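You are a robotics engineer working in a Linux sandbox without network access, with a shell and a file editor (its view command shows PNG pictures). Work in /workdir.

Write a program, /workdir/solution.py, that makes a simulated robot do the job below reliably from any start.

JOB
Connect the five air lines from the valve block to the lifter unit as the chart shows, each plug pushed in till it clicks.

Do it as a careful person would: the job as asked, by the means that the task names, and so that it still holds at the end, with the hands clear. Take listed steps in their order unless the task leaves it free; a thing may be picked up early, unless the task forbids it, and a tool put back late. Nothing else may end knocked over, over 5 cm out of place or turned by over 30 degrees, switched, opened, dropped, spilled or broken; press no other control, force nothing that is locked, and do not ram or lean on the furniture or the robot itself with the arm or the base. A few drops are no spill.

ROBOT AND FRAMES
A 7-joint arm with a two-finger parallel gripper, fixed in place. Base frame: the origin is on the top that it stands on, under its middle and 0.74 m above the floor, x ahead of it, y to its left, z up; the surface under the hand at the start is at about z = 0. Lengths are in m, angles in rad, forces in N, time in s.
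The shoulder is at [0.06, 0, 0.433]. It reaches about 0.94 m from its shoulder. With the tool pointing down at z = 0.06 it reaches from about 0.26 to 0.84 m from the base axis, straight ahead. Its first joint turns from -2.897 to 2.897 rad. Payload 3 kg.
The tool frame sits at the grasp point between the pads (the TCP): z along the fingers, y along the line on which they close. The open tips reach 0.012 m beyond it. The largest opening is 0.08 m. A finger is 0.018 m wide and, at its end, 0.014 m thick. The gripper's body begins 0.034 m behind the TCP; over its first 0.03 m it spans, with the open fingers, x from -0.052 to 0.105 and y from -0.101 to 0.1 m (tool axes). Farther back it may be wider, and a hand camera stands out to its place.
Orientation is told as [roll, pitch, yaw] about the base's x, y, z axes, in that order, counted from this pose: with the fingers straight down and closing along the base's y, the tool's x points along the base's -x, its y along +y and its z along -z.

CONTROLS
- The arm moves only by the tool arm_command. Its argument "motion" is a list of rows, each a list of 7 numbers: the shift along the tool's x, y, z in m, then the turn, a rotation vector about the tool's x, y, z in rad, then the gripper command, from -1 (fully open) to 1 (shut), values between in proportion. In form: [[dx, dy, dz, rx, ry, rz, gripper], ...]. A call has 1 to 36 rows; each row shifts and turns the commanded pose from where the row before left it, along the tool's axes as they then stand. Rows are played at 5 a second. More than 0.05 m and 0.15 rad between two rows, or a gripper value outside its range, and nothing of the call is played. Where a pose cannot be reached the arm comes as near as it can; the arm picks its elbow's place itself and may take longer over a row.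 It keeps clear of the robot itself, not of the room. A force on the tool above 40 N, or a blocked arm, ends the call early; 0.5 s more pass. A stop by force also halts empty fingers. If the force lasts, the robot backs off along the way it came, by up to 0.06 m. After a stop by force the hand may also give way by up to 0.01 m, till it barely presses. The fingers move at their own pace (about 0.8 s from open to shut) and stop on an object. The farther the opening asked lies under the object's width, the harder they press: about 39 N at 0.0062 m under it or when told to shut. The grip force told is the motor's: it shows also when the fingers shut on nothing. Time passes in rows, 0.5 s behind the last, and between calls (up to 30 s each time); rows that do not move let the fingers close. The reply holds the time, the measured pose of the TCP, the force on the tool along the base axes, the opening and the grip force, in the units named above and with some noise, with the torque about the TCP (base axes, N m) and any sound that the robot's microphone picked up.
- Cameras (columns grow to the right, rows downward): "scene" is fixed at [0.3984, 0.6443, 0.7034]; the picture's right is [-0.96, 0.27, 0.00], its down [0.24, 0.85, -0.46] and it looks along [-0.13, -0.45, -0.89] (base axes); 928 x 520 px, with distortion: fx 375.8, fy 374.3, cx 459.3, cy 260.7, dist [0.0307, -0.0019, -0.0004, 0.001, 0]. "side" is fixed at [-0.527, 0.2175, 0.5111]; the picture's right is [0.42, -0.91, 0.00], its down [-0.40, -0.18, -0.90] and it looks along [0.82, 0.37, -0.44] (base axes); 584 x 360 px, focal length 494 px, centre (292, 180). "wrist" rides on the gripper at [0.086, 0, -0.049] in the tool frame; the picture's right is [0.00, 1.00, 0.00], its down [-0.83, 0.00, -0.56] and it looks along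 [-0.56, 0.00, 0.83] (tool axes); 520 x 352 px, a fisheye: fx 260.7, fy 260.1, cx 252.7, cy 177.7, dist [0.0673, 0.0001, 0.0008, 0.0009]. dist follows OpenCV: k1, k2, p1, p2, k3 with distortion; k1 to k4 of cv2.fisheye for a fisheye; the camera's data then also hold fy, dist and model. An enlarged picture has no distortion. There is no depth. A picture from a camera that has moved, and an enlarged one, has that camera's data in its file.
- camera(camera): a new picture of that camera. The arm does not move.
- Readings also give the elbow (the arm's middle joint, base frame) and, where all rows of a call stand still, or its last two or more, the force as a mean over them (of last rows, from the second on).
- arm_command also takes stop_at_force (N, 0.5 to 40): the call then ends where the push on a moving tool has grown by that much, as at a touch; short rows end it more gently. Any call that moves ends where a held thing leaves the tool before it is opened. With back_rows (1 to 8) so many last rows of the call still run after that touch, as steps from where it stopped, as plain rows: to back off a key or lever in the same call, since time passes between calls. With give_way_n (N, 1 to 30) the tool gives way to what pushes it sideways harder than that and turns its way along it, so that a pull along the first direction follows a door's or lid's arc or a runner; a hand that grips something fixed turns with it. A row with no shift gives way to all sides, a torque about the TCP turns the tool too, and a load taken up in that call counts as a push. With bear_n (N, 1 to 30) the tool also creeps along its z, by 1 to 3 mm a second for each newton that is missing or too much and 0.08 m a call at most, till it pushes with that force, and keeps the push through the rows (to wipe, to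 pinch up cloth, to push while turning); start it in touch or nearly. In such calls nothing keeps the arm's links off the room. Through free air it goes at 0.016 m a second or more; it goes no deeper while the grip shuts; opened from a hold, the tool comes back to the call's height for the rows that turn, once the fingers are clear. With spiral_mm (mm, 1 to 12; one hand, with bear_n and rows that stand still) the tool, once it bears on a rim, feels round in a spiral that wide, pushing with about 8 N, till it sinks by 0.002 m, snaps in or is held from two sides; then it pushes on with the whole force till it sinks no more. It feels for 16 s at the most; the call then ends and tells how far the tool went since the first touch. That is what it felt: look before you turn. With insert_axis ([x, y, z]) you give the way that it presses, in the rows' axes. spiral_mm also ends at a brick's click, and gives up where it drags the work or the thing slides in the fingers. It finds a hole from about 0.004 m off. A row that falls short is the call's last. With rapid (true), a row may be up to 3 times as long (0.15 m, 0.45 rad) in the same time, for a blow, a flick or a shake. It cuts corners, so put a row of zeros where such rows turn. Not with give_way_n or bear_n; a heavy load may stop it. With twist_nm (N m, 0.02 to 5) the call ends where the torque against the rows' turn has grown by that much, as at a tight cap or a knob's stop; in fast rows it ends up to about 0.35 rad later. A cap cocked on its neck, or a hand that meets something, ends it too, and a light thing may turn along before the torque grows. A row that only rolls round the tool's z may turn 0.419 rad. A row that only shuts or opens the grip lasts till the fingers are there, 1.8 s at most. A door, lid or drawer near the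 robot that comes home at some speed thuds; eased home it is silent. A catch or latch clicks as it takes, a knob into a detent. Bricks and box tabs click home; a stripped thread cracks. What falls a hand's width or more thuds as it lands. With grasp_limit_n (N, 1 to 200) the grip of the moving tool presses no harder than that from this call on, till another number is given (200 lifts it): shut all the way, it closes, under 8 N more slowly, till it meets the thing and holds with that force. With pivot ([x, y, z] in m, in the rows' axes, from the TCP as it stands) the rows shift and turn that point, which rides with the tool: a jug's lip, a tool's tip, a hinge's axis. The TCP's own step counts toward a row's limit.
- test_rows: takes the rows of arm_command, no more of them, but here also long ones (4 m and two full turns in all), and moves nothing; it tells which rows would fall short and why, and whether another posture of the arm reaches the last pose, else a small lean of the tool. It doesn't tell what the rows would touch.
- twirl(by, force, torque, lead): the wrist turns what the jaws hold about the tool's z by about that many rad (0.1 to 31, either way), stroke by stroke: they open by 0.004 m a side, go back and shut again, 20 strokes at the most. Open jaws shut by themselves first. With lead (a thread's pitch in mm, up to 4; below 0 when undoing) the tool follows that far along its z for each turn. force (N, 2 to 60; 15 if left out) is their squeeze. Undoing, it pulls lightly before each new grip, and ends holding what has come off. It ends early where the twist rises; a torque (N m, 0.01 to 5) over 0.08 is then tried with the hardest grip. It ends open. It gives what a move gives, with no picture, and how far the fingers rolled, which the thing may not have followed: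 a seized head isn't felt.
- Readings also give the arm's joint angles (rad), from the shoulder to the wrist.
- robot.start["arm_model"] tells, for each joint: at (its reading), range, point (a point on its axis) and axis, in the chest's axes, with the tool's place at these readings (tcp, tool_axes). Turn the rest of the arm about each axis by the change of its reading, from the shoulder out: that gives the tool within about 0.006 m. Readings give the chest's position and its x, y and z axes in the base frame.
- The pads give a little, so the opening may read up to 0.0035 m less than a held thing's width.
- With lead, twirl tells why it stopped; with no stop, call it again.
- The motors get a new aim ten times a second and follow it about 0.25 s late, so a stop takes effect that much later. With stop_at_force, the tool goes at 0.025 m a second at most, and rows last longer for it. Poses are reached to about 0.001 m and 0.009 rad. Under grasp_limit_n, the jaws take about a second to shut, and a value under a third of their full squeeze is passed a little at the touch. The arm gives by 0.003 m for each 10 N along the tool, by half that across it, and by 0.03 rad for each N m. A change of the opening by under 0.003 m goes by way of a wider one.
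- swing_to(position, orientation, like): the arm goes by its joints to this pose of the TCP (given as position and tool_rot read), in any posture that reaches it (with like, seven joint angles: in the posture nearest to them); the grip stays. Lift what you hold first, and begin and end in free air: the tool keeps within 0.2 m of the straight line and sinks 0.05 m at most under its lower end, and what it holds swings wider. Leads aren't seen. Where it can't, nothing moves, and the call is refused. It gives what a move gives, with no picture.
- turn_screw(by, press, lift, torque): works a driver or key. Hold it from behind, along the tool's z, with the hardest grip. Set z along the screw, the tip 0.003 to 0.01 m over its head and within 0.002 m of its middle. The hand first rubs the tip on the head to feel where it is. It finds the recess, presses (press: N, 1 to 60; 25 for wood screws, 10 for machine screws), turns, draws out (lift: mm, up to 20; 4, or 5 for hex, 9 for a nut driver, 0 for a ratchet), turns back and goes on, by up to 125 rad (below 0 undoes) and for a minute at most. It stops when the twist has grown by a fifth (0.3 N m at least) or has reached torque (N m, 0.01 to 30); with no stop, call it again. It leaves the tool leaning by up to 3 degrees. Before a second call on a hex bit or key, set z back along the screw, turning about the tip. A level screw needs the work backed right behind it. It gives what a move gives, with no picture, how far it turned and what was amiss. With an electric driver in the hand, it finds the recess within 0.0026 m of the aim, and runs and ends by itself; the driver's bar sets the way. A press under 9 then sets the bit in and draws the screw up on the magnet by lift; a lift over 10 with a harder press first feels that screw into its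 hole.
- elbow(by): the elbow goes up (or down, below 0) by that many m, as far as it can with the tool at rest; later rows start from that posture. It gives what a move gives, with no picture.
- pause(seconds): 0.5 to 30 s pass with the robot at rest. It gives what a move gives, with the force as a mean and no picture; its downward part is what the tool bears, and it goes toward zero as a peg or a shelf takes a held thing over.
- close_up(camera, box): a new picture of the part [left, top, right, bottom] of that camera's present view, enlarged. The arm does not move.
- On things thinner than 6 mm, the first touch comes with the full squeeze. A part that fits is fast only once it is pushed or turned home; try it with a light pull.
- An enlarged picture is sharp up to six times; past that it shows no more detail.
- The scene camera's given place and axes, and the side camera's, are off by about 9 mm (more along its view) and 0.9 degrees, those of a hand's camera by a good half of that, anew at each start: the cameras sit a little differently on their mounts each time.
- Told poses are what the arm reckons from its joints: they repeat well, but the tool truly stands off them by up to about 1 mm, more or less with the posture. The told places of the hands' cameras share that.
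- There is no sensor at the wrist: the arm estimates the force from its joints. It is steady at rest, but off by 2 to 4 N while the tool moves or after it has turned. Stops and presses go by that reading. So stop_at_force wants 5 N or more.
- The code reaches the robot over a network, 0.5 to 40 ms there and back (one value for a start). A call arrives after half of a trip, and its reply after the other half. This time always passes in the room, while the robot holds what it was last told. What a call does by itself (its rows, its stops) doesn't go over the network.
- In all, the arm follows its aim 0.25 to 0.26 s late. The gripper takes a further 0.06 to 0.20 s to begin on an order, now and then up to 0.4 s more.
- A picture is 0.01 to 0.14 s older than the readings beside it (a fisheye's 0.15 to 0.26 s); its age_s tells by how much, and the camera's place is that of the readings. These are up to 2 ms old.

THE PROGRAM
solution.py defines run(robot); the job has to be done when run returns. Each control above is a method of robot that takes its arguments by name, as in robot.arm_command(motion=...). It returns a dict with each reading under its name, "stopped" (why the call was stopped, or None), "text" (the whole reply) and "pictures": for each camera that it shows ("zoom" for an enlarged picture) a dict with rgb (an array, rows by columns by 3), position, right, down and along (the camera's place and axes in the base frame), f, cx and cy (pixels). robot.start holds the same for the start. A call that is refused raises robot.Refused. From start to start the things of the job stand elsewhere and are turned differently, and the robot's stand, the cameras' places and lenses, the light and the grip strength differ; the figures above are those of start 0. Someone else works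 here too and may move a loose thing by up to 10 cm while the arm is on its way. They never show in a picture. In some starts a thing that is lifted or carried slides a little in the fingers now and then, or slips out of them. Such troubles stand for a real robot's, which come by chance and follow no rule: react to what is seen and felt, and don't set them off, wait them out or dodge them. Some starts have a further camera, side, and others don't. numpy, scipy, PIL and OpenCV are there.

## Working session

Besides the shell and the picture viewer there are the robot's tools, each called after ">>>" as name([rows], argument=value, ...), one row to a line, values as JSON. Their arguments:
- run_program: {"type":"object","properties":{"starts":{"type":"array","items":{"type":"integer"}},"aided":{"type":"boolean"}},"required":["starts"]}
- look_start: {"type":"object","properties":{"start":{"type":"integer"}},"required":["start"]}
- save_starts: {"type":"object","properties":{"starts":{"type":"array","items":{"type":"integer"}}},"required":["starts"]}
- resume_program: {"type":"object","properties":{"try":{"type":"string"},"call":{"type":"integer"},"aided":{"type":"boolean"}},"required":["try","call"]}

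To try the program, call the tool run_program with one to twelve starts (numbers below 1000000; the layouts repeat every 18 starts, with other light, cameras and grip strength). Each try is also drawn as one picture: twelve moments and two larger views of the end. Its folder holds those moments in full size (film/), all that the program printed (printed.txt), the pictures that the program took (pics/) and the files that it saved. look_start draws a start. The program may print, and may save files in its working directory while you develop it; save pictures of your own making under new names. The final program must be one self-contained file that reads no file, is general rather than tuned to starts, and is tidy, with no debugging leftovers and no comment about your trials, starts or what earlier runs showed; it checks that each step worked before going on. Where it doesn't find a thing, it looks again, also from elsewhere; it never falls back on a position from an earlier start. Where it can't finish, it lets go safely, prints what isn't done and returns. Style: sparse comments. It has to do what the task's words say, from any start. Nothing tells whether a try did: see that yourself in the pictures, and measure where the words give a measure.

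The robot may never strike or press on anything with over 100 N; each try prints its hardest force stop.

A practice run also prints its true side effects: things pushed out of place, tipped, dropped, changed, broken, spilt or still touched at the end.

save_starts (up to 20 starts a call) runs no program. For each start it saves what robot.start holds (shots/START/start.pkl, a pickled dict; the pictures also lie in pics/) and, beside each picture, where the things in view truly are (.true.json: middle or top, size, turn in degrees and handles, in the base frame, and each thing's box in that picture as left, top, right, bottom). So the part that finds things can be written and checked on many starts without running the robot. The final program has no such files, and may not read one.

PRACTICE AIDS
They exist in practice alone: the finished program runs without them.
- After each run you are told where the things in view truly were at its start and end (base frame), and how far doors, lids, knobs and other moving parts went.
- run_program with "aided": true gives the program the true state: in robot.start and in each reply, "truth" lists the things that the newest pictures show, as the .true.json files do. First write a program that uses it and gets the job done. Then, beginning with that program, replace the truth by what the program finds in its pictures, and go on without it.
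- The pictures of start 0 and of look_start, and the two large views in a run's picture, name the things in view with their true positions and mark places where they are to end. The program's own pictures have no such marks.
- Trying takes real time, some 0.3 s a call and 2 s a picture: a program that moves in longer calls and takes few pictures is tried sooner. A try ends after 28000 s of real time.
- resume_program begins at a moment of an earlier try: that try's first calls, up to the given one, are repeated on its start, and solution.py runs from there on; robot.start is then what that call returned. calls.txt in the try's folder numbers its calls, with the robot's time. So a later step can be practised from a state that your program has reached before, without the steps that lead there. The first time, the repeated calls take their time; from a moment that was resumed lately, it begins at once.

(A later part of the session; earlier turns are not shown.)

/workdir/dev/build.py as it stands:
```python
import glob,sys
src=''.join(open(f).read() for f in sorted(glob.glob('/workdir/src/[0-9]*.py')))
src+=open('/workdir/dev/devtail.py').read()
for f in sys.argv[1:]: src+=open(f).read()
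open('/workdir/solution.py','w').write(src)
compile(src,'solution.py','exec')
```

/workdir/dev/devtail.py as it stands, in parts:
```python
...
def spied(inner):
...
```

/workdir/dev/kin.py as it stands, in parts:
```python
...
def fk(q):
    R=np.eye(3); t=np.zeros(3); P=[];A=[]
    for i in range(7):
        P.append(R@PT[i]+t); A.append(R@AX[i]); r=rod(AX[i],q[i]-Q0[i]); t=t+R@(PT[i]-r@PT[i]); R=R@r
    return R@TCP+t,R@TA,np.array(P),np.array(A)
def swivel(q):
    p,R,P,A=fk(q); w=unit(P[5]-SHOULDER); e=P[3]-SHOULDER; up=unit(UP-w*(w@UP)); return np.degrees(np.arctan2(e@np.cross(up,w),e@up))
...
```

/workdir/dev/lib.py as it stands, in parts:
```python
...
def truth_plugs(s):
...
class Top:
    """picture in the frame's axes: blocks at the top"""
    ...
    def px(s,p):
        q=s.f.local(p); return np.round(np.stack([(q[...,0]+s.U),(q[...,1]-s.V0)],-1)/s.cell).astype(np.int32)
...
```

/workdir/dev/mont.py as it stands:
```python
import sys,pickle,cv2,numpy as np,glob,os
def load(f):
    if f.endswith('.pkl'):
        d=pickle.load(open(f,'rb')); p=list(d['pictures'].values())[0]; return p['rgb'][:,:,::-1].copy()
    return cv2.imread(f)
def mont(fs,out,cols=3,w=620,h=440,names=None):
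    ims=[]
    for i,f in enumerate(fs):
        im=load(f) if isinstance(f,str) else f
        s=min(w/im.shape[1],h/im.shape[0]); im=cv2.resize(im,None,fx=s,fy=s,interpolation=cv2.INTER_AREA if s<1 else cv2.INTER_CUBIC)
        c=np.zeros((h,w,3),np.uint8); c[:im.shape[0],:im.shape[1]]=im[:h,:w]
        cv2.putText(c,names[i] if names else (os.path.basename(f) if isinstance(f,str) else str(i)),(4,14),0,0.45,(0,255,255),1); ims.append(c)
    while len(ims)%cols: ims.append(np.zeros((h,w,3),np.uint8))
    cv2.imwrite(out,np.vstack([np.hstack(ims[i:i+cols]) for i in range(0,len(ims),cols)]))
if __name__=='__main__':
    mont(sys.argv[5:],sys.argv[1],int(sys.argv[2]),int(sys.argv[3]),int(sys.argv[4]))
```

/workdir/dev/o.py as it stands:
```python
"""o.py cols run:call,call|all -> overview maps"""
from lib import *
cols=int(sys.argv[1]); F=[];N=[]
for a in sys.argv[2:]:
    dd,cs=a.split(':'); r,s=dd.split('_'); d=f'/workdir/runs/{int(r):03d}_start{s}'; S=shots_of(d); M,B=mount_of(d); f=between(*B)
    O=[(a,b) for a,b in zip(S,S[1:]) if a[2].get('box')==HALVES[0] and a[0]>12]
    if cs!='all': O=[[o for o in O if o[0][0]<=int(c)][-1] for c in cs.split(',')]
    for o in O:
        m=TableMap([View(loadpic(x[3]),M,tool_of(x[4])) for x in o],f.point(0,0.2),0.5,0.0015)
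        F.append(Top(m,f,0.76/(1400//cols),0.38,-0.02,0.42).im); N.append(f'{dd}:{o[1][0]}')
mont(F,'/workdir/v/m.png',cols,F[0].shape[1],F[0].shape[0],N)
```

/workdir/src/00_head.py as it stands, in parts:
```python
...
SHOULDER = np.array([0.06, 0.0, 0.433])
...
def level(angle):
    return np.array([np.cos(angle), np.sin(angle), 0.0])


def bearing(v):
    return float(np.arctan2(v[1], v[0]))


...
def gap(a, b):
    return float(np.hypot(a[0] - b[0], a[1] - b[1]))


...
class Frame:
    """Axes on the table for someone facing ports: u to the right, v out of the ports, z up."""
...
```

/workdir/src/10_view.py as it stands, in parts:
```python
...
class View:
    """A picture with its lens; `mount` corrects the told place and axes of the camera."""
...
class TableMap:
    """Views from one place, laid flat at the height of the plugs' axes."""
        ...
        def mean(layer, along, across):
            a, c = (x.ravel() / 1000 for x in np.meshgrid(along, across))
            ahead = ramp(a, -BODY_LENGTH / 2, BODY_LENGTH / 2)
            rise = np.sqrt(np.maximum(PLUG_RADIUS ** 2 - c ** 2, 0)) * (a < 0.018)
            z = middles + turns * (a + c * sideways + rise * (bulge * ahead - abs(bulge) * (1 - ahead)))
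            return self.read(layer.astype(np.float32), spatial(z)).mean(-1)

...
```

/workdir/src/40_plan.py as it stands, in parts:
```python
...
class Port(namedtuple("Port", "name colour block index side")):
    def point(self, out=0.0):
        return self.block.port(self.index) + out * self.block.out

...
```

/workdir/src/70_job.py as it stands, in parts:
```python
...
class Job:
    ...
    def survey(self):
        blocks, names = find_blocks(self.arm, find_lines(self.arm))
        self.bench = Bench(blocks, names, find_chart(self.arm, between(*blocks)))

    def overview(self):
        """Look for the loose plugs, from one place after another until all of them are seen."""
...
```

```bash
cd /workdir/dev; cat lib.py; python o.py 3 13_0:all 13_3:all; ls ../runs/013_start0 ../runs/013_start0/film; ls ../shots
```

```text
import glob,json,pickle,os,sys,time
for _f in sorted(glob.glob('/workdir/src/[0-9]*.py')): exec(compile(open(_f).read(),_f,'exec'))
from mont import mont
def loadpic(f):
    d=json.load(open(f[:-4]+'.json')); d['rgb']=cv2.imread(f)[:,:,::-1]; return d
def truth_plugs(s):
    seen={}
    for f in glob.glob(f'/workdir/shots/{s%18}/pics/*.true.json'):
        for t in json.load(open(f))['things']:
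            if 'plug' in t['name']: seen[(t['name'],tuple(t['centre']))]=t
    out=[]
    for t in seen.values():
        h=np.radians(t['yaw']+90)
        if s%18==10 and 'black' in t['name']: h+=np.pi
        out.append(Plug(t['name'].split()[0],np.array(t['centre'])-0.009*level(h),wrap(h),1))
    return out
def tool_of(r): return np.array(r['position']),Rotation.from_euler('xyz',r['tool_rot']).as_matrix()@TOOL_ZERO
def draw_map(m,plugs,up=1):
    im=(m.rgb*(0.4+0.6*m.seen[...,None])).astype(np.uint8)[:,:,::-1].copy()
    im=cv2.resize(im,None,fx=up,fy=up)
    px=lambda p: tuple(int(x) for x in (((p-m.corner)[:2]/m.cell+0.5)*up))
    for p in plugs:
        d=level(p.heading); n=level(p.heading+np.pi/2)
        cv2.polylines(im,[np.array([px(p.at+a*d+b*n) for a,b in [(-.012,-.009),(.012,-.009),(.03,0),(.012,.009),(-.012,.009)]])],True,(255,255,0),1)
    im=im[::-1].copy()
    for p in plugs:
        x,y=px(p.at); cv2.putText(im,f'{p.colour[:3]}{p.score:.2f}',(x+8,im.shape[0]-y),0,0.35,(255,255,255),1)
    return im
def log(*a): pass
np.set_printoptions(precision=3,suppress=True,linewidth=200)
def survey(d):
    S=pickle.load(open(d+'/survey.pkl','rb')); B=[Frame(*b) for b in S['blocks']]
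    f=Frame((B[0].origin+B[1].origin)/2,bearing(B[0].out+B[1].out))
    return B,f,[View(p,S['mount'],t) for p,t in S['over']],[View(p,S['mount'],t) for p,t in S['chart']]
class Top:
    """picture in the frame's axes: blocks at the top"""
    def __init__(s,m,f,cell=0.002,U=0.42,V0=-0.03,V1=0.45):
        s.f,s.cell,s.U,s.V0=f,cell,U,V0
        P=lattice(f.point(0,0),f.right,np.arange(-U,U,cell),f.out,np.arange(V0,V1,cell))
        s.im=(m.read(m.rgb,P)*(0.5+0.5*m.read(m.seen.astype(np.float32),P)[...,None])).astype(np.uint8)[:,:,::-1].copy()
    def px(s,p):
        q=s.f.local(p); return np.round(np.stack([(q[...,0]+s.U),(q[...,1]-s.V0)],-1)/s.cell).astype(np.int32)
    def line(s,pts,col=(255,255,255),closed=False): cv2.polylines(s.im,[s.px(np.array(pts))],closed,col,1)
    def plug(s,p):
        d=level(p.heading); n=level(p.heading+np.pi/2)
        s.line([p.at+a*d+b*n for a,b in [(-.012,-.01),(.012,-.01),(.03,0),(.012,.01),(-.012,.01)]],(255,255,0),True)
        cv2.putText(s.im,f'{p.score*100:.0f}',tuple(s.px(p.at)+(6,0)),0,0.33,(255,255,255),1)
def shots_of(d):
    """(call index, name, kwargs, picture, last reading, truth) for each picture of a run"""
    R=pickle.load(open(d+'/rec.pkl','rb')); fs=[f for f in sorted(glob.glob(d+'/pics/*.png')) if '/000_' not in f]; out=[]; last=R[0][2]
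    for i,(n,kw,r) in enumerate(R[1:],1):
        if n in('camera','close_up') and r and fs: out.append((i,n,kw,fs.pop(0),last,r.get('truth')))
        elif 'position' in r: last=r
    return out
def mount_of(d):
    l=[x for x in open(d+'/log.txt') if 'adjust' in x][-1]; a=[np.array(x.split(']')[0].split(),float) for x in l.split('[')[2:]]
    return a[0]/1000,[Frame(r,r[2]) for r in a[1].reshape(2,3)]
def held(pattern):
    out=[]
    for d in sorted(glob.glob(pattern)):
        M,B=mount_of(d)
        for i,n,kw,f,last,T in shots_of(d):
            if n=='close_up' and 0.01<last['width']<0.018 and T:
                at,ax=tool_of(last); P=[t for t in T if 'plug' in t['name'] and np.linalg.norm(t['centre']-at)<0.03]
                if P: t=min(P,key=lambda t:np.linalg.norm(t['centre']-at)); out.append((f,View(loadpic(f),M,(at,ax)),t['name'].split()[0],t))
    return out
../runs/013_start0:
calls.txt
film
film.png
log.txt
pics
printed.txt
rec.pkl
solution.py

../runs/013_start0/film:
00_0s.png
01_24s.png
02_35s.png
03_48s.png
04_67s.png
05_94s.png
06_102s.png
07_121s.png
08_145s.png
09_172s.png
10_174s.png
11_200s.png
0
1
10
11
12
13
14
15
16
17
18
19
2
3
4
5
6
7
8
9
```

View /workdir/v/m.png

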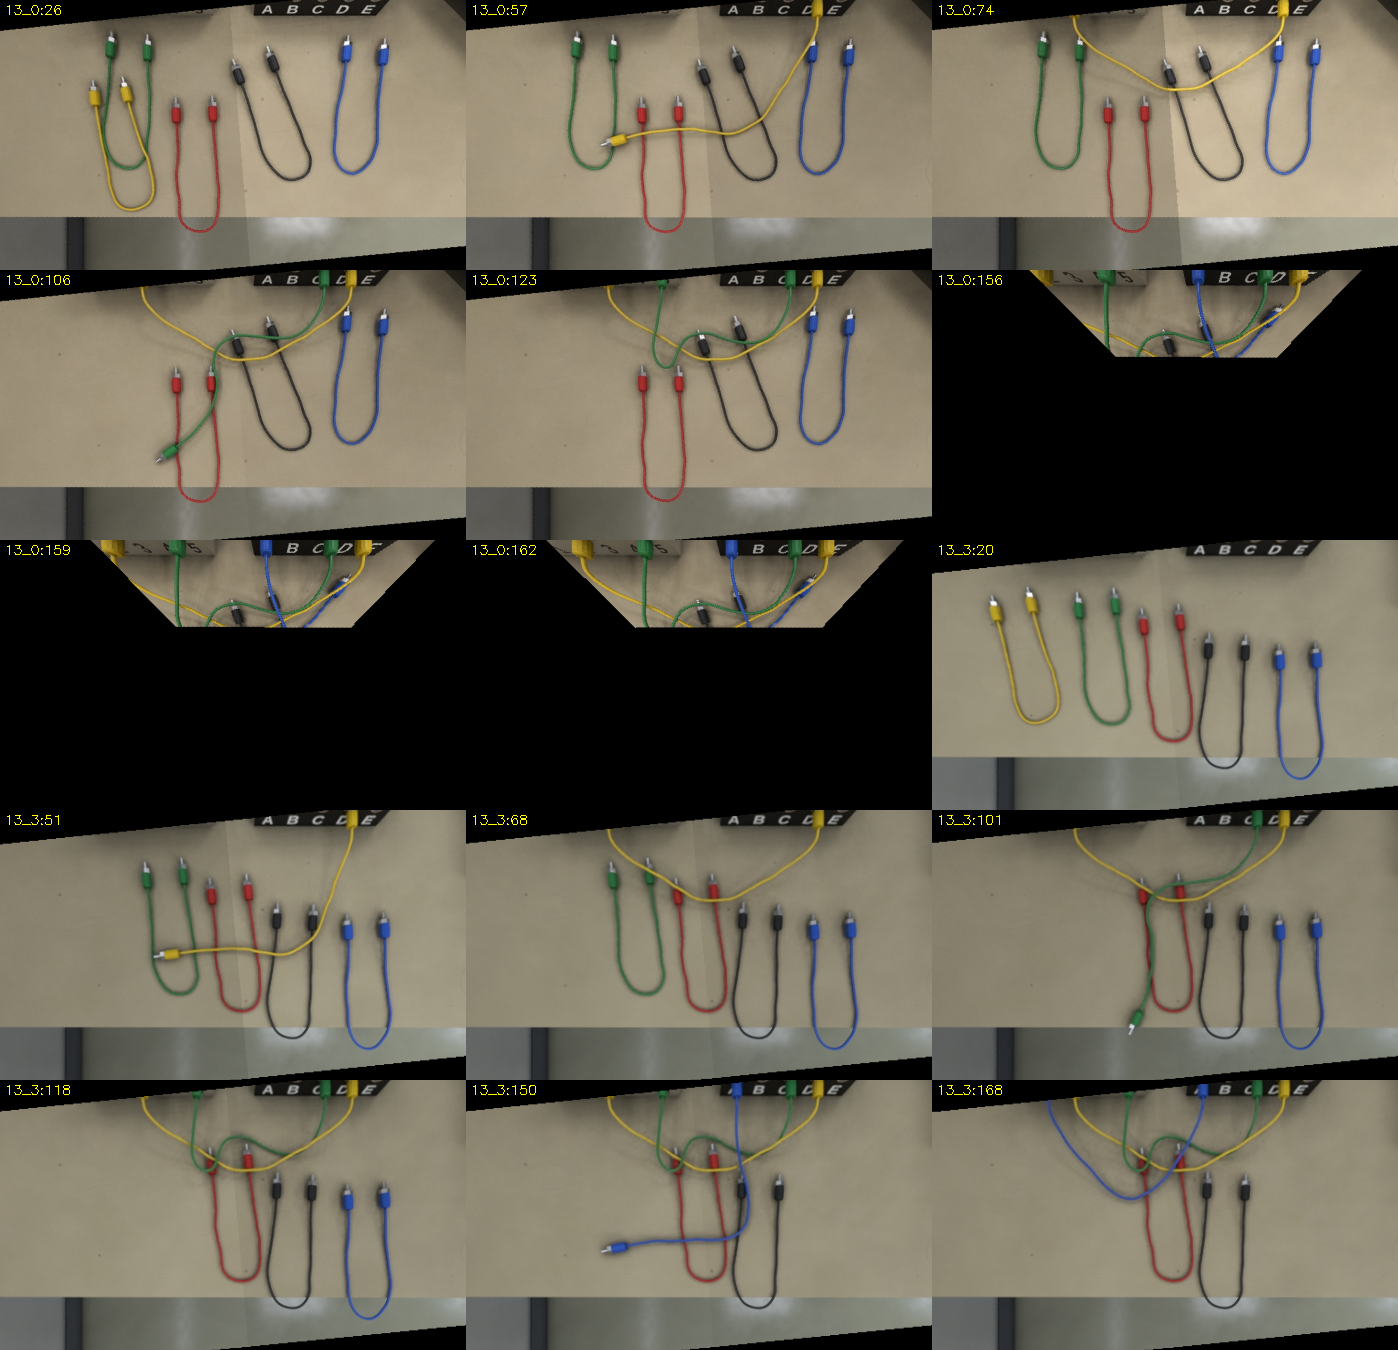

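```bash
cd /workdir/dev; cat > t10.py <<'E'
from lib import *
ims=[];N=[]
for s in range(18):
    T={}
    for f in glob.glob(f'/workdir/shots/{s}/pics/*.true.json'):
        for t in json.load(open(f))['things']: T[t['name']]=t
    if s==0: print([(k,v.get('centre'),v.get('yaw')) for k,v in T.items() if 'plug' not in k])
    st=pickle.load(open(f'/workdir/shots/{s}/start.pkl','rb'))
    P=truth_plugs(s)
    h=bearing(-sum(level(p.heading) for p in P)); h=np.round(h/np.radians(45))*np.radians(45)
    c=np.mean([p.at for p in P],0)
    f=Frame(c-0.12*level(h),h)
    m=TableMap([View(st['pictures']['scene'])],f.point(0,0.2),0.55,0.002)
    t=Top(m,f,0.76/280,0.38,-0.06,0.42); cv2.circle(t.im,tuple(t.px(SHOULDER)),int(0.38/t.cell),(255,255,255),1)
    ims.append(t.im);N.append(f'{s} h{np.degrees(h):.0f}')
mont(ims,'../v/m.png',5,280,177,N)
E
python t10.py
```

```text
[('red air line', [0.128, 0.663, 0.003], None), ('blue air line', [0.01, 0.408, 0.003], None), ('yellow air line', [0.234, 0.724, 0.005], None), ('black air line', [0.089, 0.512, 0.003], None), ('green air line', [0.283, 0.672, 0.003], None)]
```

View /workdir/v/m.png

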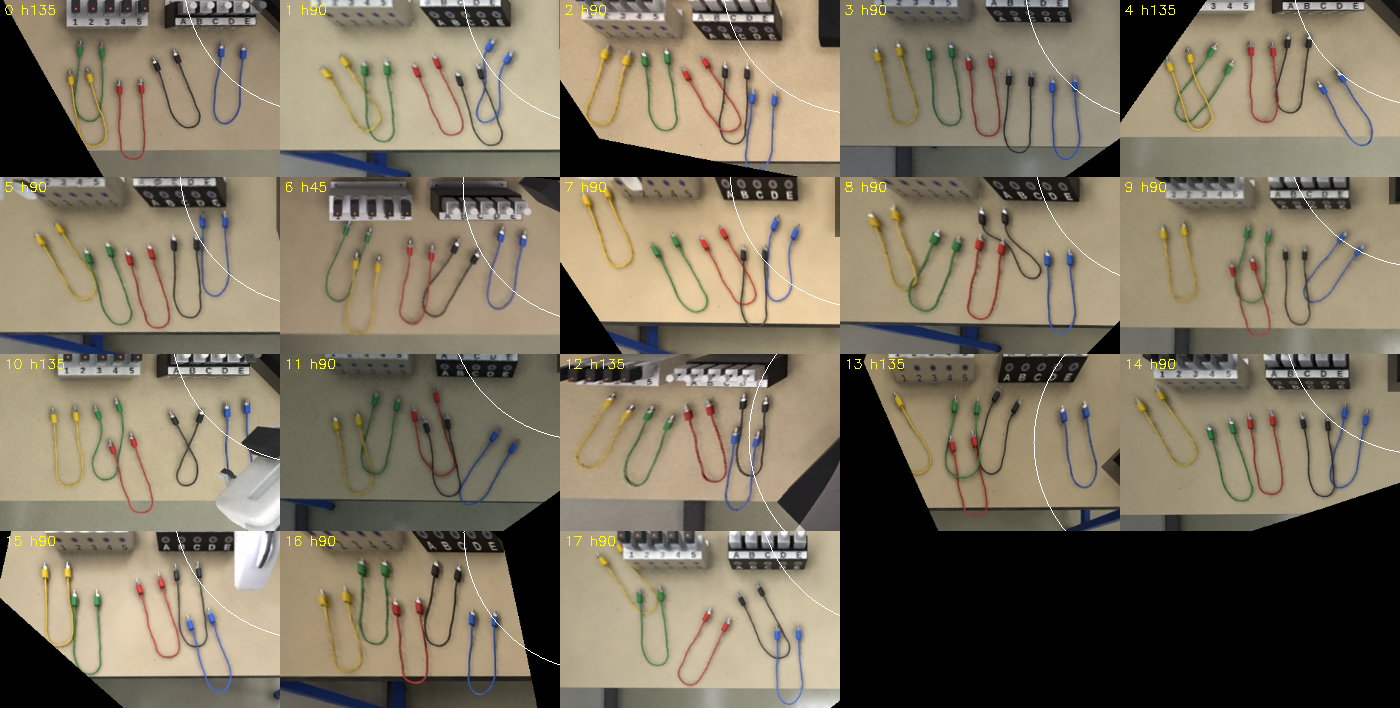

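```bash
cd /workdir; cat dev/r.py; python dev/r.py 013_start0 123-158 | cut -c1-230
```

```text
import sys,pickle,numpy as np
np.set_printoptions(precision=4,suppress=True,linewidth=200)
R=pickle.load(open('/workdir/runs/'+sys.argv[1]+'/rec.pkl','rb'))
for a in sys.argv[2:]:
    lo,hi=(a.split('-')*2)[:2] if '-' in a else (a,a)
    for i in range(int(lo),int(hi)+1):
        n,kw,r=R[i]
        if 'position' in r: print(i,n[:5],len(kw.get('motion',[])),{k:v for k,v in kw.items() if k not in('motion','insert_axis')},r['time'],r['position'],r['tool_rot'],r.get('mean force',r['ft_force']),r['moment'],r['width'],(r['stopped'] or '')[:40],r.get('heard',''))
        else: print(i,n)
123 close_up
124 elbow 0 {'by': 0.3} 159.1 [0.1457, 0.5624, 0.3205] [0.002, 0.153, -0.679] [-1.3, -0.3, -2.1] [0.0, 0.42, 0.09] 0.0228  
125 arm_c 10 {} 161.6 [0.1065, 0.2647, 0.1448] [-0.002, 0.263, -0.679] [-1.21, -0.19, -2.74] [0.16, 0.74, 0.09] 0.0288  
126 close_up
127 test_rows
128 arm_c 8 {} 165.9 [0.0536, 0.3087, 0.0363] [-0.005, -0.206, -1.051] [-0.5, -2.6, -3.3] [0.31, 0.57, -0.01] 0.0328  
129 arm_c 7 {'stop_at_force': 14} 167.8 [0.0533, 0.3093, 0.0149] [-0.003, -0.204, -1.049] [-0.6, 1.5, 1.6] [-0.1, 0.03, 0.1] 0.0328  
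130 arm_c 1 {} 168.5 [0.0533, 0.3094, 0.0158] [-0.003, -0.204, -1.049] [0.0, 1.7, 0.6] [-0.11, 0.05, 0.11] 0.0328  
131 arm_c 3 {} 170.0 [0.0533, 0.3094, 0.0157] [-0.003, -0.204, -1.049] [0.12, 1.78, 0.25] [-0.15, 0.06, 0.1] 0.0136  
132 arm_c 11 {} 171.8 [0.0595, 0.3359, 0.1413] [0.0, -0.196, -1.044] [0.1, 0.8, 0.1] [-0.22, 0.08, 0.06] 0.0136  
133 camera
134 close_up
135 arm_c 14 {} 172.5 [0.0593, 0.3356, 0.1494] [0.005, -0.19, -1.044] [1.1, 2.2, -0.6] [-0.19, 0.18, -0.02] 0.0136  
136 camera
137 close_up
138 arm_c 31 {} 173.3 [0.0618, 0.338, 0.1512] [0.012, -0.183, -1.046] [0.5, 1.0, 0.1] [-0.06, 0.22, -0.11] 0.0136  
139 camera
140 close_up
141 arm_c 22 {} 174.0 [0.0622, 0.3366, 0.1594] [0.012, -0.171, -1.037] [-0.5, 1.3, -0.2] [-0.2, 0.02, -0.1] 0.0132  
142 camera
143 close_up
144 arm_c 21 {} 174.8 [0.0679, 0.3414, 0.1593] [0.012, -0.171, -1.019] [1.0, 0.8, 0.4] [-0.06, 0.1, -0.07] 0.0132  
145 camera
146 close_up
147 close_up
148 arm_c 18 {} 179.6 [0.213, 0.4167, 0.0509] [0.009, -0.195, -0.787] [0.8, 1.3, 1.1] [-0.12, 0.33, -0.11] 0.0132  
149 arm_c 3 {'bear_n': 20, 'spiral_mm': 4} 183.2 [0.2244, 0.4049, 0.0509] [0.01, -0.174, -0.782] [-4.26, 6.53, -0.82] [-0.15, -0.14, -0.04] 0.0132 stopped in row 3: it sank and bears agai snap
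150 arm_c 3 {} 184.3 [0.2243, 0.405, 0.0508] [0.011, -0.178, -0.782] [2.94, -1.36, -0.31] [-0.19, -0.18, -0.07] 0.0132  
151 arm_c 1 {} 185.0 [0.2243, 0.405, 0.0508] [0.011, -0.178, -0.782] [0.9, -1.1, -0.1] [-0.08, -0.21, -0.11] 0.0132  
152 arm_c 3 {} 186.3 [0.2234, 0.4051, 0.0509] [0.011, -0.178, -0.782] [0.54, 0.64, 0.07] [0.05, -0.13, -0.04] 0.0224  
153 arm_c 2 {} 187.3 [0.2237, 0.406, 0.0901] [0.014, -0.174, -0.782] [1.6, 0.9, 0.1] [-0.13, 0.0, -0.05] 0.0224  
154 arm_c 10 {} 188.0 [0.2232, 0.4047, 0.1056] [0.021, -0.171, -0.783] [0.7, 1.8, 0.4] [-0.19, -0.05, -0.04] 0.0224  
155 close_up
156 close_up
157 arm_c 8 {} 189.1 [0.2228, 0.4026, 0.1162] [0.028, -0.166, -0.785] [0.2, 0.9, 0.6] [-0.1, 0.03, -0.06] 0.0224  
158 close_up
```

```bash
cd /workdir/dev; cat > q.py <<'E'
"""q.py run_start lo hi : joints"""
from kin import *
r,s=sys.argv[1].split('_'); R=pickle.load(open(f'/workdir/runs/{int(r):03d}_start{s}/rec.pkl','rb'))
for i in range(int(sys.argv[2]),min(len(R),int(sys.argv[3])+1)):
    n,kw,r=R[i]
    if 'position' in r:
        q=np.array(r['joint angles']); print(i,n[:5],f"r={gap(r['position'],SHOULDER):.3f} z={r['position'][2]:.3f}",q.round(2),f'sw {swivel(q):.0f}',[l[:160] for l in r['text'].split('\n') if 'reach' in l or 'stopped' in l] or '')
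E
python q.py 13_0 124 136; python q.py 13_0 30 56; python - <<'E'
import pickle
M=pickle.load(open('/workdir/shots/0/start.pkl','rb'))['arm_model']; print(M)
R=pickle.load(open('/workdir/runs/013_start0/rec.pkl','rb')); print(R[132][2]['text']); print(R[127][2]['text'])
E
```

```text
124 elbow r=0.569 z=0.321 [ 2.2   0.25 -0.82  2.16  0.46  0.78  1.75] sw 11 ['out of reach, approached as far as the arm can: row 1']
125 arm_c r=0.269 z=0.145 [ 2.28  0.16 -0.7   2.91  1.77  0.31  0.52] sw 6 
128 arm_c r=0.309 z=0.036 [ 1.41  0.85  0.39  2.26  2.19 -0.45  0.55] sw -19 
129 arm_c r=0.309 z=0.015 [ 1.45  0.9   0.35  2.23  2.16 -0.42  0.58] sw -18 
130 arm_c r=0.309 z=0.016 [ 1.45  0.9   0.35  2.23  2.16 -0.42  0.58] sw -18 
131 arm_c r=0.309 z=0.016 [ 1.45  0.9   0.35  2.23  2.16 -0.42  0.58] sw -18 
132 arm_c r=0.336 z=0.141 [ 1.56  0.57  0.13  2.21  2.86 -0.57 -0.17] sw -4 ['out of reach, approached as far as the arm can: row 6 (row 6: joint 5, 6 at its end (1 is at the shoulder); short by 0.021 m and 0.017 rad)']
135 arm_c r=0.336 z=0.149 [ 1.56  0.55  0.13  2.22  2.86 -0.57 -0.17] sw -4 ['out of reach, approached as far as the arm can: row 1 (row 1: joint 5, 6 at its end (1 is at the shoulder); short by 0.02 m and 0.017 rad)']
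30 arm_c r=0.693 z=0.038 [ 1.8   1.29 -0.71  1.37  0.71  0.81  1.51] sw 41 
31 arm_c r=0.692 z=0.015 [ 1.78  1.34 -0.69  1.33  0.71  0.8   1.52] sw 41 
32 arm_c r=0.693 z=0.016 [ 1.78  1.34 -0.69  1.33  0.71  0.8   1.52] sw 41 
33 arm_c r=0.757 z=0.302 [ 1.78  1.05 -0.87  1.08  0.54  1.31  1.61] sw 42 
36 arm_c r=0.737 z=0.471 [ 1.73  0.88 -0.89  0.87  0.44  1.62  1.62] sw 40 
39 arm_c r=0.663 z=0.472 [ 2.08  0.67 -1.09  1.37  0.39  1.5   1.82] sw 37 
42 arm_c r=0.484 z=0.271 [ 2.72  0.45 -1.3   2.35  0.36  0.83  1.93] sw 25 
45 arm_c r=0.345 z=0.042 [ 2.16  0.72 -0.4   2.56  1.06  0.18  1.54] sw 18 
49 arm_c r=0.338 z=0.050 [ 2.18  0.7  -0.44  2.59  1.03  0.19  1.55] sw 19 
50 arm_c r=0.329 z=0.051 [ 2.09  0.68 -0.38  2.62  1.09  0.13  1.46] sw 16 ['stopped in row 3: it sank and bears again, or is held from two sides; the commanded pose is now the measured one']
51 arm_c r=0.329 z=0.051 [ 2.1   0.68 -0.39  2.62  1.08  0.13  1.46] sw 16 
52 arm_c r=0.329 z=0.051 [ 2.1   0.68 -0.38  2.62  1.08  0.13  1.46] sw 16 
53 arm_c r=0.329 z=0.050 [ 2.1   0.68 -0.38  2.62  1.08  0.13  1.47] sw 16 
54 arm_c r=0.329 z=0.090 [ 2.27  0.57 -0.58  2.7   0.93  0.21  1.59] sw 19 
55 arm_c r=0.568 z=0.319 [ 2.44  0.36 -1.09  2.15  0.63  0.84  1.64] sw 18 
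{'at': [1.27426, -0.39357, 0.2604, 2.63143, 0.12776, 0.89658, 1.43449], 'range': [[-2.86234, 2.86234], [-1.72788, 1.72788], [-2.86234, 2.86234], [0.10472, 3.03687], [-2.86234, 2.86234], [-0.57596, 3.12414], [-3.64774, 2.07694]], 'point': [[0.06, 0.0, 0.0], [0.06, 0.0, 0.0], [0.0246, -0.1159, 0.2919], [0.0258, -0.0393, 0.3224], [0.0626, 0.3098, 0.1463], [0.0626, 0.3098, 0.1463], [0.0744, 0.3969, 0.0392]], 'axis': [[0.0, 0.0, 1.0], [-0.9563, 0.2923, 0.0], [-0.1121, -0.3667, 0.9235], [-0.9936, 0.055, -0.0987], [0.1049, 0.7735, -0.6251], [-0.9908, 0.135, 0.0007], [-0.0009, -0.0009, -1.0]], 'slides': [False, False, False, False, False, False, False], 'tcp': [0.0743, 0.3969, -0.0608], 'tool_axes': [[-1.0, -0.0009, 0.0009], [-0.0009, 1.0, -0.0009], [-0.0009, -0.0009, -1.0]]}
time: 171.8
position: [0.0595, 0.3359, 0.1413]
tool_rot: [0.0, -0.196, -1.044]
ft_force: [0.1, 0.8, 0.1]
moment: [-0.22, 0.08, 0.06]
width: 0.0136
grip_force: 39.0
joint angles: [1.555, 0.569, 0.131, 2.206, 2.859, -0.567, -0.173]
elbow: [0.0529, 0.2391, 0.655]
out of reach, approached as far as the arm can: row 6 (row 6: joint 5, 6 at its end (1 is at the shoulder); short by 0.021 m and 0.017 rad)
joints allow a turn about the tool's z of: [2.094, -3.491]
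chest position: [-0.0, 0.0001, 0.4331]
chest axes: [[1.0, 0.0, 0.0], [0.0, 1.0, 0.0], [0.0, 0.0, 1.0]]
every row is in reach
```

```bash
cd /workdir/dev; cat > ikm.py <<'E'
from kin import *
def jac(q):
    p,R,P,A=fk(q); return p,R,np.vstack([np.cross(A,p-P).T,A.T])
def step(q,p1,R1,w=np.ones(7),bias=None,its=8):
    q=q.copy()
    for it in range(its):
        p,R,J=jac(q); e=np.r_[p1-p,Rotation.from_matrix(R1@R.T).as_rotvec()]
        if it and np.linalg.norm(e)<2e-4: break
        W=w.copy()
        for _ in range(3):
            JW=J*W; dq=W*(JW.T@np.linalg.solve(JW@JW.T+1e-4*np.eye(6),e))
            if bias is not None and it==0:
                g=bias(q)*(W>0); dq+=g-W*(JW.T@np.linalg.solve(JW@JW.T+1e-6*np.eye(6),J@g))
            bad=((q+dq>RG[:,1])&(dq>0)&(q>RG[:,1]-1e-3))|((q+dq<RG[:,0])&(dq<0)&(q<RG[:,0]+1e-3))
            if not bad.any(): break
            W[bad]=0
        dq*=min(1,0.2/abs(dq).max()) if abs(dq).max()>0 else 1
        q=np.clip(q+dq,RG[:,0],RG[:,1])
    return q,np.linalg.norm(e)
def play(q,rows,**k):
    p,R,_,_=fk(q); worst=0
    for r in rows:
        p=p+R@r[:3]; R=R@Rotation.from_rotvec(r[3:6]).as_matrix(); q,e=step(q,p,R,**k); worst=max(worst,e)
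    return q,worst
def samples(pat):
    out=[]
    for d in sorted(glob.glob(pat)):
        R=pickle.load(open(d+'/rec.pkl','rb')); q=np.array(R[0][2]['joint angles'])
        for i,(n,kw,r) in enumerate(R):
            if 'joint angles' not in r: continue
            q1=np.array(r['joint angles'])
            if n=='arm_command' and not r['stopped'] and 'out of reach' not in r['text']: out.append((d[-11:]+f':{i}',q,np.array(kw['motion']),q1))
            q=q1
    return out
if __name__=='__main__':
    S=samples('/workdir/runs/013_start0')
    for n,q,rows,q1 in S[:45]:
        m,e=play(q,rows); 
        if len(rows)>5 or abs(m-q1).max()>0.01: print(n,len(rows),'dq',(q1-q).round(2),'err',(m-q1).round(2),'q',q1[[0,2,4,5,6]].round(2))
E
python ikm.py
```

```text
/013_start0:1 8 dq [-0.18  0.64 -0.11 -0.7   0.15  0.06  0.1 ] err [ 0.03 -0.   -0.03  0.    0.01  0.   -0.01] q [1.1  0.15 0.27 0.96 1.54]
/013_start0:4 7 dq [ 1.05  0.33 -0.9   0.15 -0.1  -0.14  0.53] err [-0.    0.    0.   -0.   -0.    0.    0.01] q [ 2.15 -0.74  0.17  0.82  2.07]
/013_start0:7 7 dq [-0.4   0.3   0.09 -0.27  0.29 -0.09 -0.39] err [-0.07 -0.04  0.07  0.   -0.09 -0.02  0.05] q [ 1.75 -0.66  0.46  0.73  1.68]
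/013_start0:9 9 dq [-0.28 -0.23  0.26  0.18 -0.05 -0.13 -0.96] err [-0.01 -0.    0.01  0.    0.   -0.01 -0.01] q [ 1.48 -0.39  0.41  0.6   0.72]
/013_start0:11 9 dq [ 1.14 -0.3  -0.56  0.92 -0.15 -0.55  0.62] err [ 0.01  0.   -0.02 -0.   -0.05  0.01  0.04] q [ 2.62 -0.96  0.25  0.05  1.34]
/013_start0:13 9 dq [-0.84 -0.04  0.61 -0.15  0.48  0.11 -0.11] err [-0.02 -0.    0.02  0.    0.   -0.01 -0.  ] q [ 1.78 -0.35  0.73  0.16  1.23]
/013_start0:21 7 dq [-0.71  0.32  0.48 -0.57  0.14  0.24 -0.41] err [-0.01 -0.01  0.02  0.   -0.02  0.    0.01] q [ 2.13 -1.09  0.06  0.86  1.49]
/013_start0:24 8 dq [ 0.15 -0.22  0.18  0.15  0.44 -0.07  0.23] err [-0.01 -0.    0.01 -0.   -0.   -0.    0.  ] q [ 2.29 -0.92  0.5   0.79  1.72]
/013_start0:27 9 dq [-0.75  0.66  0.33 -0.59  0.45  0.15 -0.68] err [ 0.    0.   -0.01  0.   -0.   -0.   -0.  ] q [ 1.54 -0.59  0.95  0.95  1.03]
/013_start0:30 7 dq [ 0.26  0.36 -0.12 -0.21 -0.24 -0.13  0.48] err [-0.  0.  0. -0. -0.  0. -0.] q [ 1.8  -0.71  0.71  0.81  1.51]
/013_start0:31 7 dq [-0.02  0.05  0.02 -0.04  0.   -0.01  0.01] err [ 0.   -0.   -0.01  0.    0.01  0.   -0.  ] q [ 1.78 -0.69  0.71  0.8   1.52]
/013_start0:33 11 dq [ 0.01 -0.29 -0.18 -0.25 -0.17  0.51  0.08] err [ 0. -0.  0.  0. -0. -0. -0.] q [ 1.78 -0.87  0.54  1.31  1.61]
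/013_start0:36 8 dq [-0.05 -0.17 -0.02 -0.21 -0.11  0.31  0.02] err [ 0.01  0.01 -0.05 -0.    0.04  0.01 -0.01] q [ 1.73 -0.89  0.44  1.62  1.62]
/013_start0:39 9 dq [ 0.35 -0.21 -0.2   0.49 -0.05 -0.12  0.19] err [-0.02 -0.03  0.05  0.   -0.04 -0.01  0.02] q [ 2.08 -1.09  0.39  1.5   1.82]
/013_start0:42 16 dq [ 0.64 -0.22 -0.21  0.98 -0.02 -0.66  0.12] err [-0.   -0.01  0.   -0.   -0.01 -0.    0.01] q [ 2.72 -1.3   0.36  0.83  1.93]
/013_start0:45 19 dq [-0.56  0.27  0.9   0.21  0.7  -0.65 -0.4 ] err [-0. -0.  0.  0. -0. -0.  0.] q [ 2.16 -0.4   1.06  0.18  1.54]
/013_start0:55 11 dq [ 0.16 -0.21 -0.51 -0.56 -0.3   0.63  0.06] err [-0.01 -0.    0.01 -0.   -0.01  0.    0.  ] q [ 2.44 -1.09  0.63  0.84  1.64]
/013_start0:58 16 dq [-0.93  0.9   0.59 -1.33 -0.09  0.57 -1.57] err [ 0.01 -0.   -0.02  0.01  0.02 -0.01 -0.  ] q [ 1.51 -0.49  0.54  1.41  0.07]
/013_start0:61 8 dq [ 0.33 -0.12 -0.01  0.78  0.23 -0.98  0.15] err [-0.  0. -0. -0. -0.  0.  0.] q [ 1.84 -0.51  0.77  0.43  0.22]
/013_start0:62 7 dq [-0.01  0.06  0.01 -0.05  0.03 -0.01 -0.01] err [-0.01 -0.01  0.01  0.   -0.02 -0.01  0.01] q [ 1.83 -0.5   0.8   0.42  0.21]
/013_start0:64 21 dq [ 0.07  0.04 -0.32  0.12  0.14  0.37  1.27] err [ 0.01  0.01 -0.01 -0.    0.01  0.01 -0.  ] q [ 1.9  -0.82  0.94  0.79  1.48]
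/013_start0:66 2 dq [-0.   -0.01 -0.01  0.04  0.04 -0.01 -0.06] err [-0.01 -0.01  0.01  0.   -0.01 -0.01  0.01] q [ 1.9  -0.83  0.97  0.78  1.42]
/013_start0:71 3 dq [ 0.04 -0.09 -0.05  0.06 -0.05  0.04  0.01] err [ 0.01  0.01 -0.01 -0.    0.01  0.01 -0.01] q [ 1.91 -0.87  0.93  0.79  1.39]
/013_start0:72 11 dq [ 0.66 -0.62 -0.39  0.34 -0.14  0.14  0.15] err [-0.01 -0.01  0.02 -0.   -0.01 -0.01  0.01] q [ 2.58 -1.25  0.79  0.93  1.54]
/013_start0:76 10 dq [-0.8   0.62  0.3  -0.48  0.53  0.08 -0.55] err [ 0.01  0.   -0.01  0.    0.01  0.   -0.01] q [ 1.5  -0.63  1.04  0.88  1.17]
/013_start0:79 7 dq [ 0.19  0.42 -0.11 -0.36 -0.29  0.02  0.53] err [-0.   -0.    0.   -0.   -0.01  0.    0.01] q [ 1.69 -0.74  0.75  0.9   1.69]
/013_start0:80 7 dq [-0.02  0.05  0.02 -0.04  0.   -0.02  0.01] err [ 0.    0.   -0.   -0.    0.01  0.   -0.  ] q [ 1.66 -0.72  0.75  0.88  1.7 ]
/013_start0:82 11 dq [ 0.39 -0.56 -0.3   0.37 -0.21  0.28  0.06] err [ 0.01  0.   -0.01  0.    0.01  0.   -0.01] q [ 2.05 -1.02  0.54  1.15  1.77]
/013_start0:85 8 dq [ 0.02 -0.14 -0.14 -0.23 -0.12  0.33  0.03] err [-0.01 -0.01  0.01 -0.   -0.01 -0.    0.01] q [ 2.07 -1.16  0.42  1.49  1.8 ]
/013_start0:88 9 dq [-0.01  0.04  0.07 -0.12  0.01  0.04  0.03] err [ 0.01  0.   -0.01  0.01  0.01 -0.   -0.01] q [ 2.06 -1.09  0.43  1.53  1.83]
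/013_start0:91 15 dq [ 0.55 -0.18 -0.15  0.96  0.02 -0.66  0.04] err [-0.01 -0.    0.01 -0.   -0.01  0.    0.  ] q [ 2.62 -1.24  0.44  0.87  1.86]
/013_start0:94 19 dq [-0.44  0.25  0.73  0.21  0.63 -0.6  -0.39] err [-0.01 -0.01  0.01  0.   -0.02 -0.01  0.01] q [ 2.18 -0.51  1.08  0.27  1.47]
```

```bash
cd /workdir/dev; python - <<'E'
from kin import *
seen=set()
for d in sorted(glob.glob('/workdir/runs/0[01]*_start*')):
    if not os.path.exists(d+'/rec.pkl'): continue
    R=pickle.load(open(d+'/rec.pkl','rb')); k=0
    for i,(n,kw,r) in enumerate(R):
        t=r.get('text','')
        if ("robot's body" in t or 'itself' in t or 'blocked' in t) and k<4:
            k+=1; l=[x for x in t.split('\n') if 'body' in x or 'itself' in x or 'blocked' in x][0]
            if 'joint angles' in r:
                q=np.array(r['joint angles']); p,Rr,P,A=fk(q); print(d[-11:],i,q.round(2),'tcp',p.round(2),'elb',P[3].round(2),'wr',P[5].round(2),l[-110:])
            else: print(d[-11:],i,n,l[:150])
E
ls ../runs/012_start0/film; python - <<'E'
import cv2,numpy as np
a=cv2.imread('/workdir/start0/pics/000_side.png'); b=cv2.imread('/workdir/runs/013_start0/film/04_67s.png'); print(b.shape)
b=cv2.resize(b,(int(b.shape[1]*360/b.shape[0]),360)); cv2.imwrite('/workdir/v/m.png',np.hstack([a,b]))
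E
```

```text
008_start10 7 [ 2.56  0.74 -1.08  2.16  0.17  1.    2.07] tcp [0.17 0.48 0.23] elb [-0.1   0.19  0.64] wr [0.05 0.48 0.42] ched as far as the arm can: row 3 (row 3: the arm would meet the robot's body; short by 0.008 m and 0.052 rad)
/008_start9 16 test_rows would fall short: row 1, 2 (row 1: the arm would meet the robot's body; short by 0.034 m and 0.244 rad; another posture of the arm reaches the last po
/008_start9 18 test_rows would fall short: row 1, 2 (row 1: the arm would meet the robot's body; short by 0.034 m and 0.244 rad; another posture of the arm reaches the last po
/009_start0 86 test_rows would fall short: row 2, 3 (row 2: the arm would meet the robot's body; short by 0.067 m and 0.506 rad; another posture of the arm reaches the last po
/009_start0 87 test_rows would fall short: row 2, 3 (row 2: the arm would meet the robot's body; short by 0.055 m and 0.349 rad; another posture of the arm reaches the last po
/009_start0 88 test_rows would fall short: row 2, 3 (row 2: the arm would meet the robot's body; short by 0.061 m and 0.454 rad; another posture of the arm reaches the last po
/009_start0 89 test_rows would fall short: row 2, 3 (row 2: the arm would meet the robot's body; short by 0.072 m and 0.559 rad; another posture of the arm reaches the last po
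/011_start0 43 test_rows would fall short: row 5 (row 5: the arm would meet the robot's body; short by 0.021 m and 0.0 rad; no clear posture reaches the last pose from here; i
/011_start0 44 test_rows would fall short: row 5 (row 5: the arm would meet the robot's body; short by 0.021 m and 0.0 rad; no clear posture reaches the last pose from here; i
/011_start0 45 test_rows would fall short: row 5 (row 5: the arm would meet the robot's body; short by 0.021 m and 0.0 rad; no clear posture reaches the last pose from here; i
/011_start0 46 test_rows would fall short: row 5 (row 5: the arm would meet the robot's body; short by 0.021 m and 0.0 rad; no clear posture reaches the last pose from here; i
/012_start0 93 test_rows would fall short: row 4 (row 4: the arm would meet the robot's body; short by 0.004 m and 0.0 rad; no clear posture reaches the last pose from here; i
/012_start0 110 test_rows would fall short: row 4 (row 4: the arm would meet the robot's body; short by 0.004 m and 0.0 rad; no clear posture reaches the last pose from here; i
/012_start0 244 [ 2.46  0.72 -0.62  2.31  0.67  0.51  2.08] tcp [0.01 0.46 0.08] elb [-0.11  0.2   0.63] wr [-0.04  0.4   0.3 ] ched as far as the arm can: row 14 (row 14: the arm would meet the robot's body; short by 0.006 m and 0.0 rad)
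/012_start0 254 test_rows would fall short: row 1 (row 1: the arm would meet the robot's body; short by 0.008 m and 0.052 rad; another posture of the arm reaches the last pose)
/012_start4 152 test_rows would fall short: row 4 (row 4: the arm would meet the robot's body; short by 0.004 m and 0.0 rad; no clear posture reaches the last pose from here; i
/012_start4 154 [ 2.45  0.74 -0.61  2.22  0.65  0.6   2.07] tcp [-0.02  0.47  0.09] elb [-0.11  0.2   0.62] wr [-0.06  0.43  0.3 ] ed as far as the arm can: row 10 (row 10: the arm would meet the robot's body; short by 0.013 m and 0.017 rad)
/012_start4 197 test_rows would fall short: row 2 (row 2: the arm would meet the robot's body; short by 0.136 m and 0.227 rad; another posture of the arm reaches the last pose)
/012_start4 198 test_rows would fall short: row 2 (row 2: the arm would meet the robot's body; short by 0.133 m and 0.227 rad; another posture of the arm reaches the last pose)
00_0s.png
01_39s.png
02_74s.png
03_110s.png
04_159s.png
05_224s.png
06_321s.png
07_451s.png
08_620s.png
09_725s.png
10_850s.png
11_954s.png
(400, 640, 3)
```

View /workdir/v/m.png

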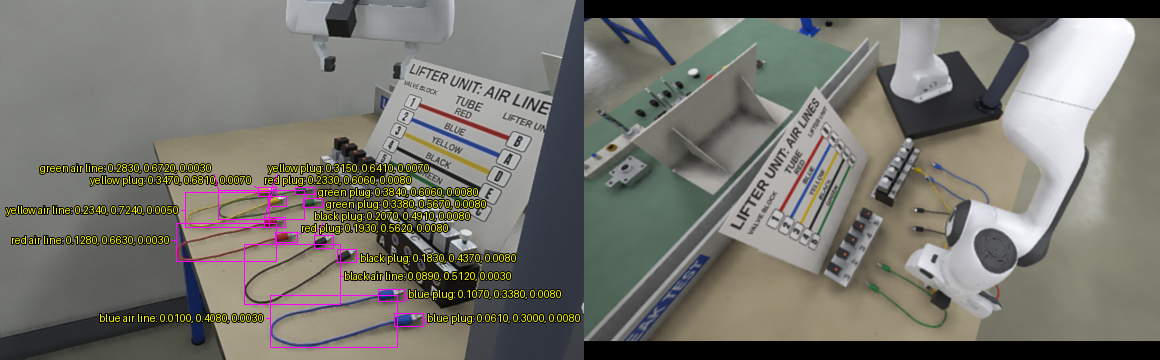

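```bash
cd /workdir; cat > dev/x5.py <<'E'
def run(robot):
    job = Job(robot); job.survey(); job.overview()
run = spied(run)
E
python dev/build.py dev/x5.py
```

```text
(no output)
```

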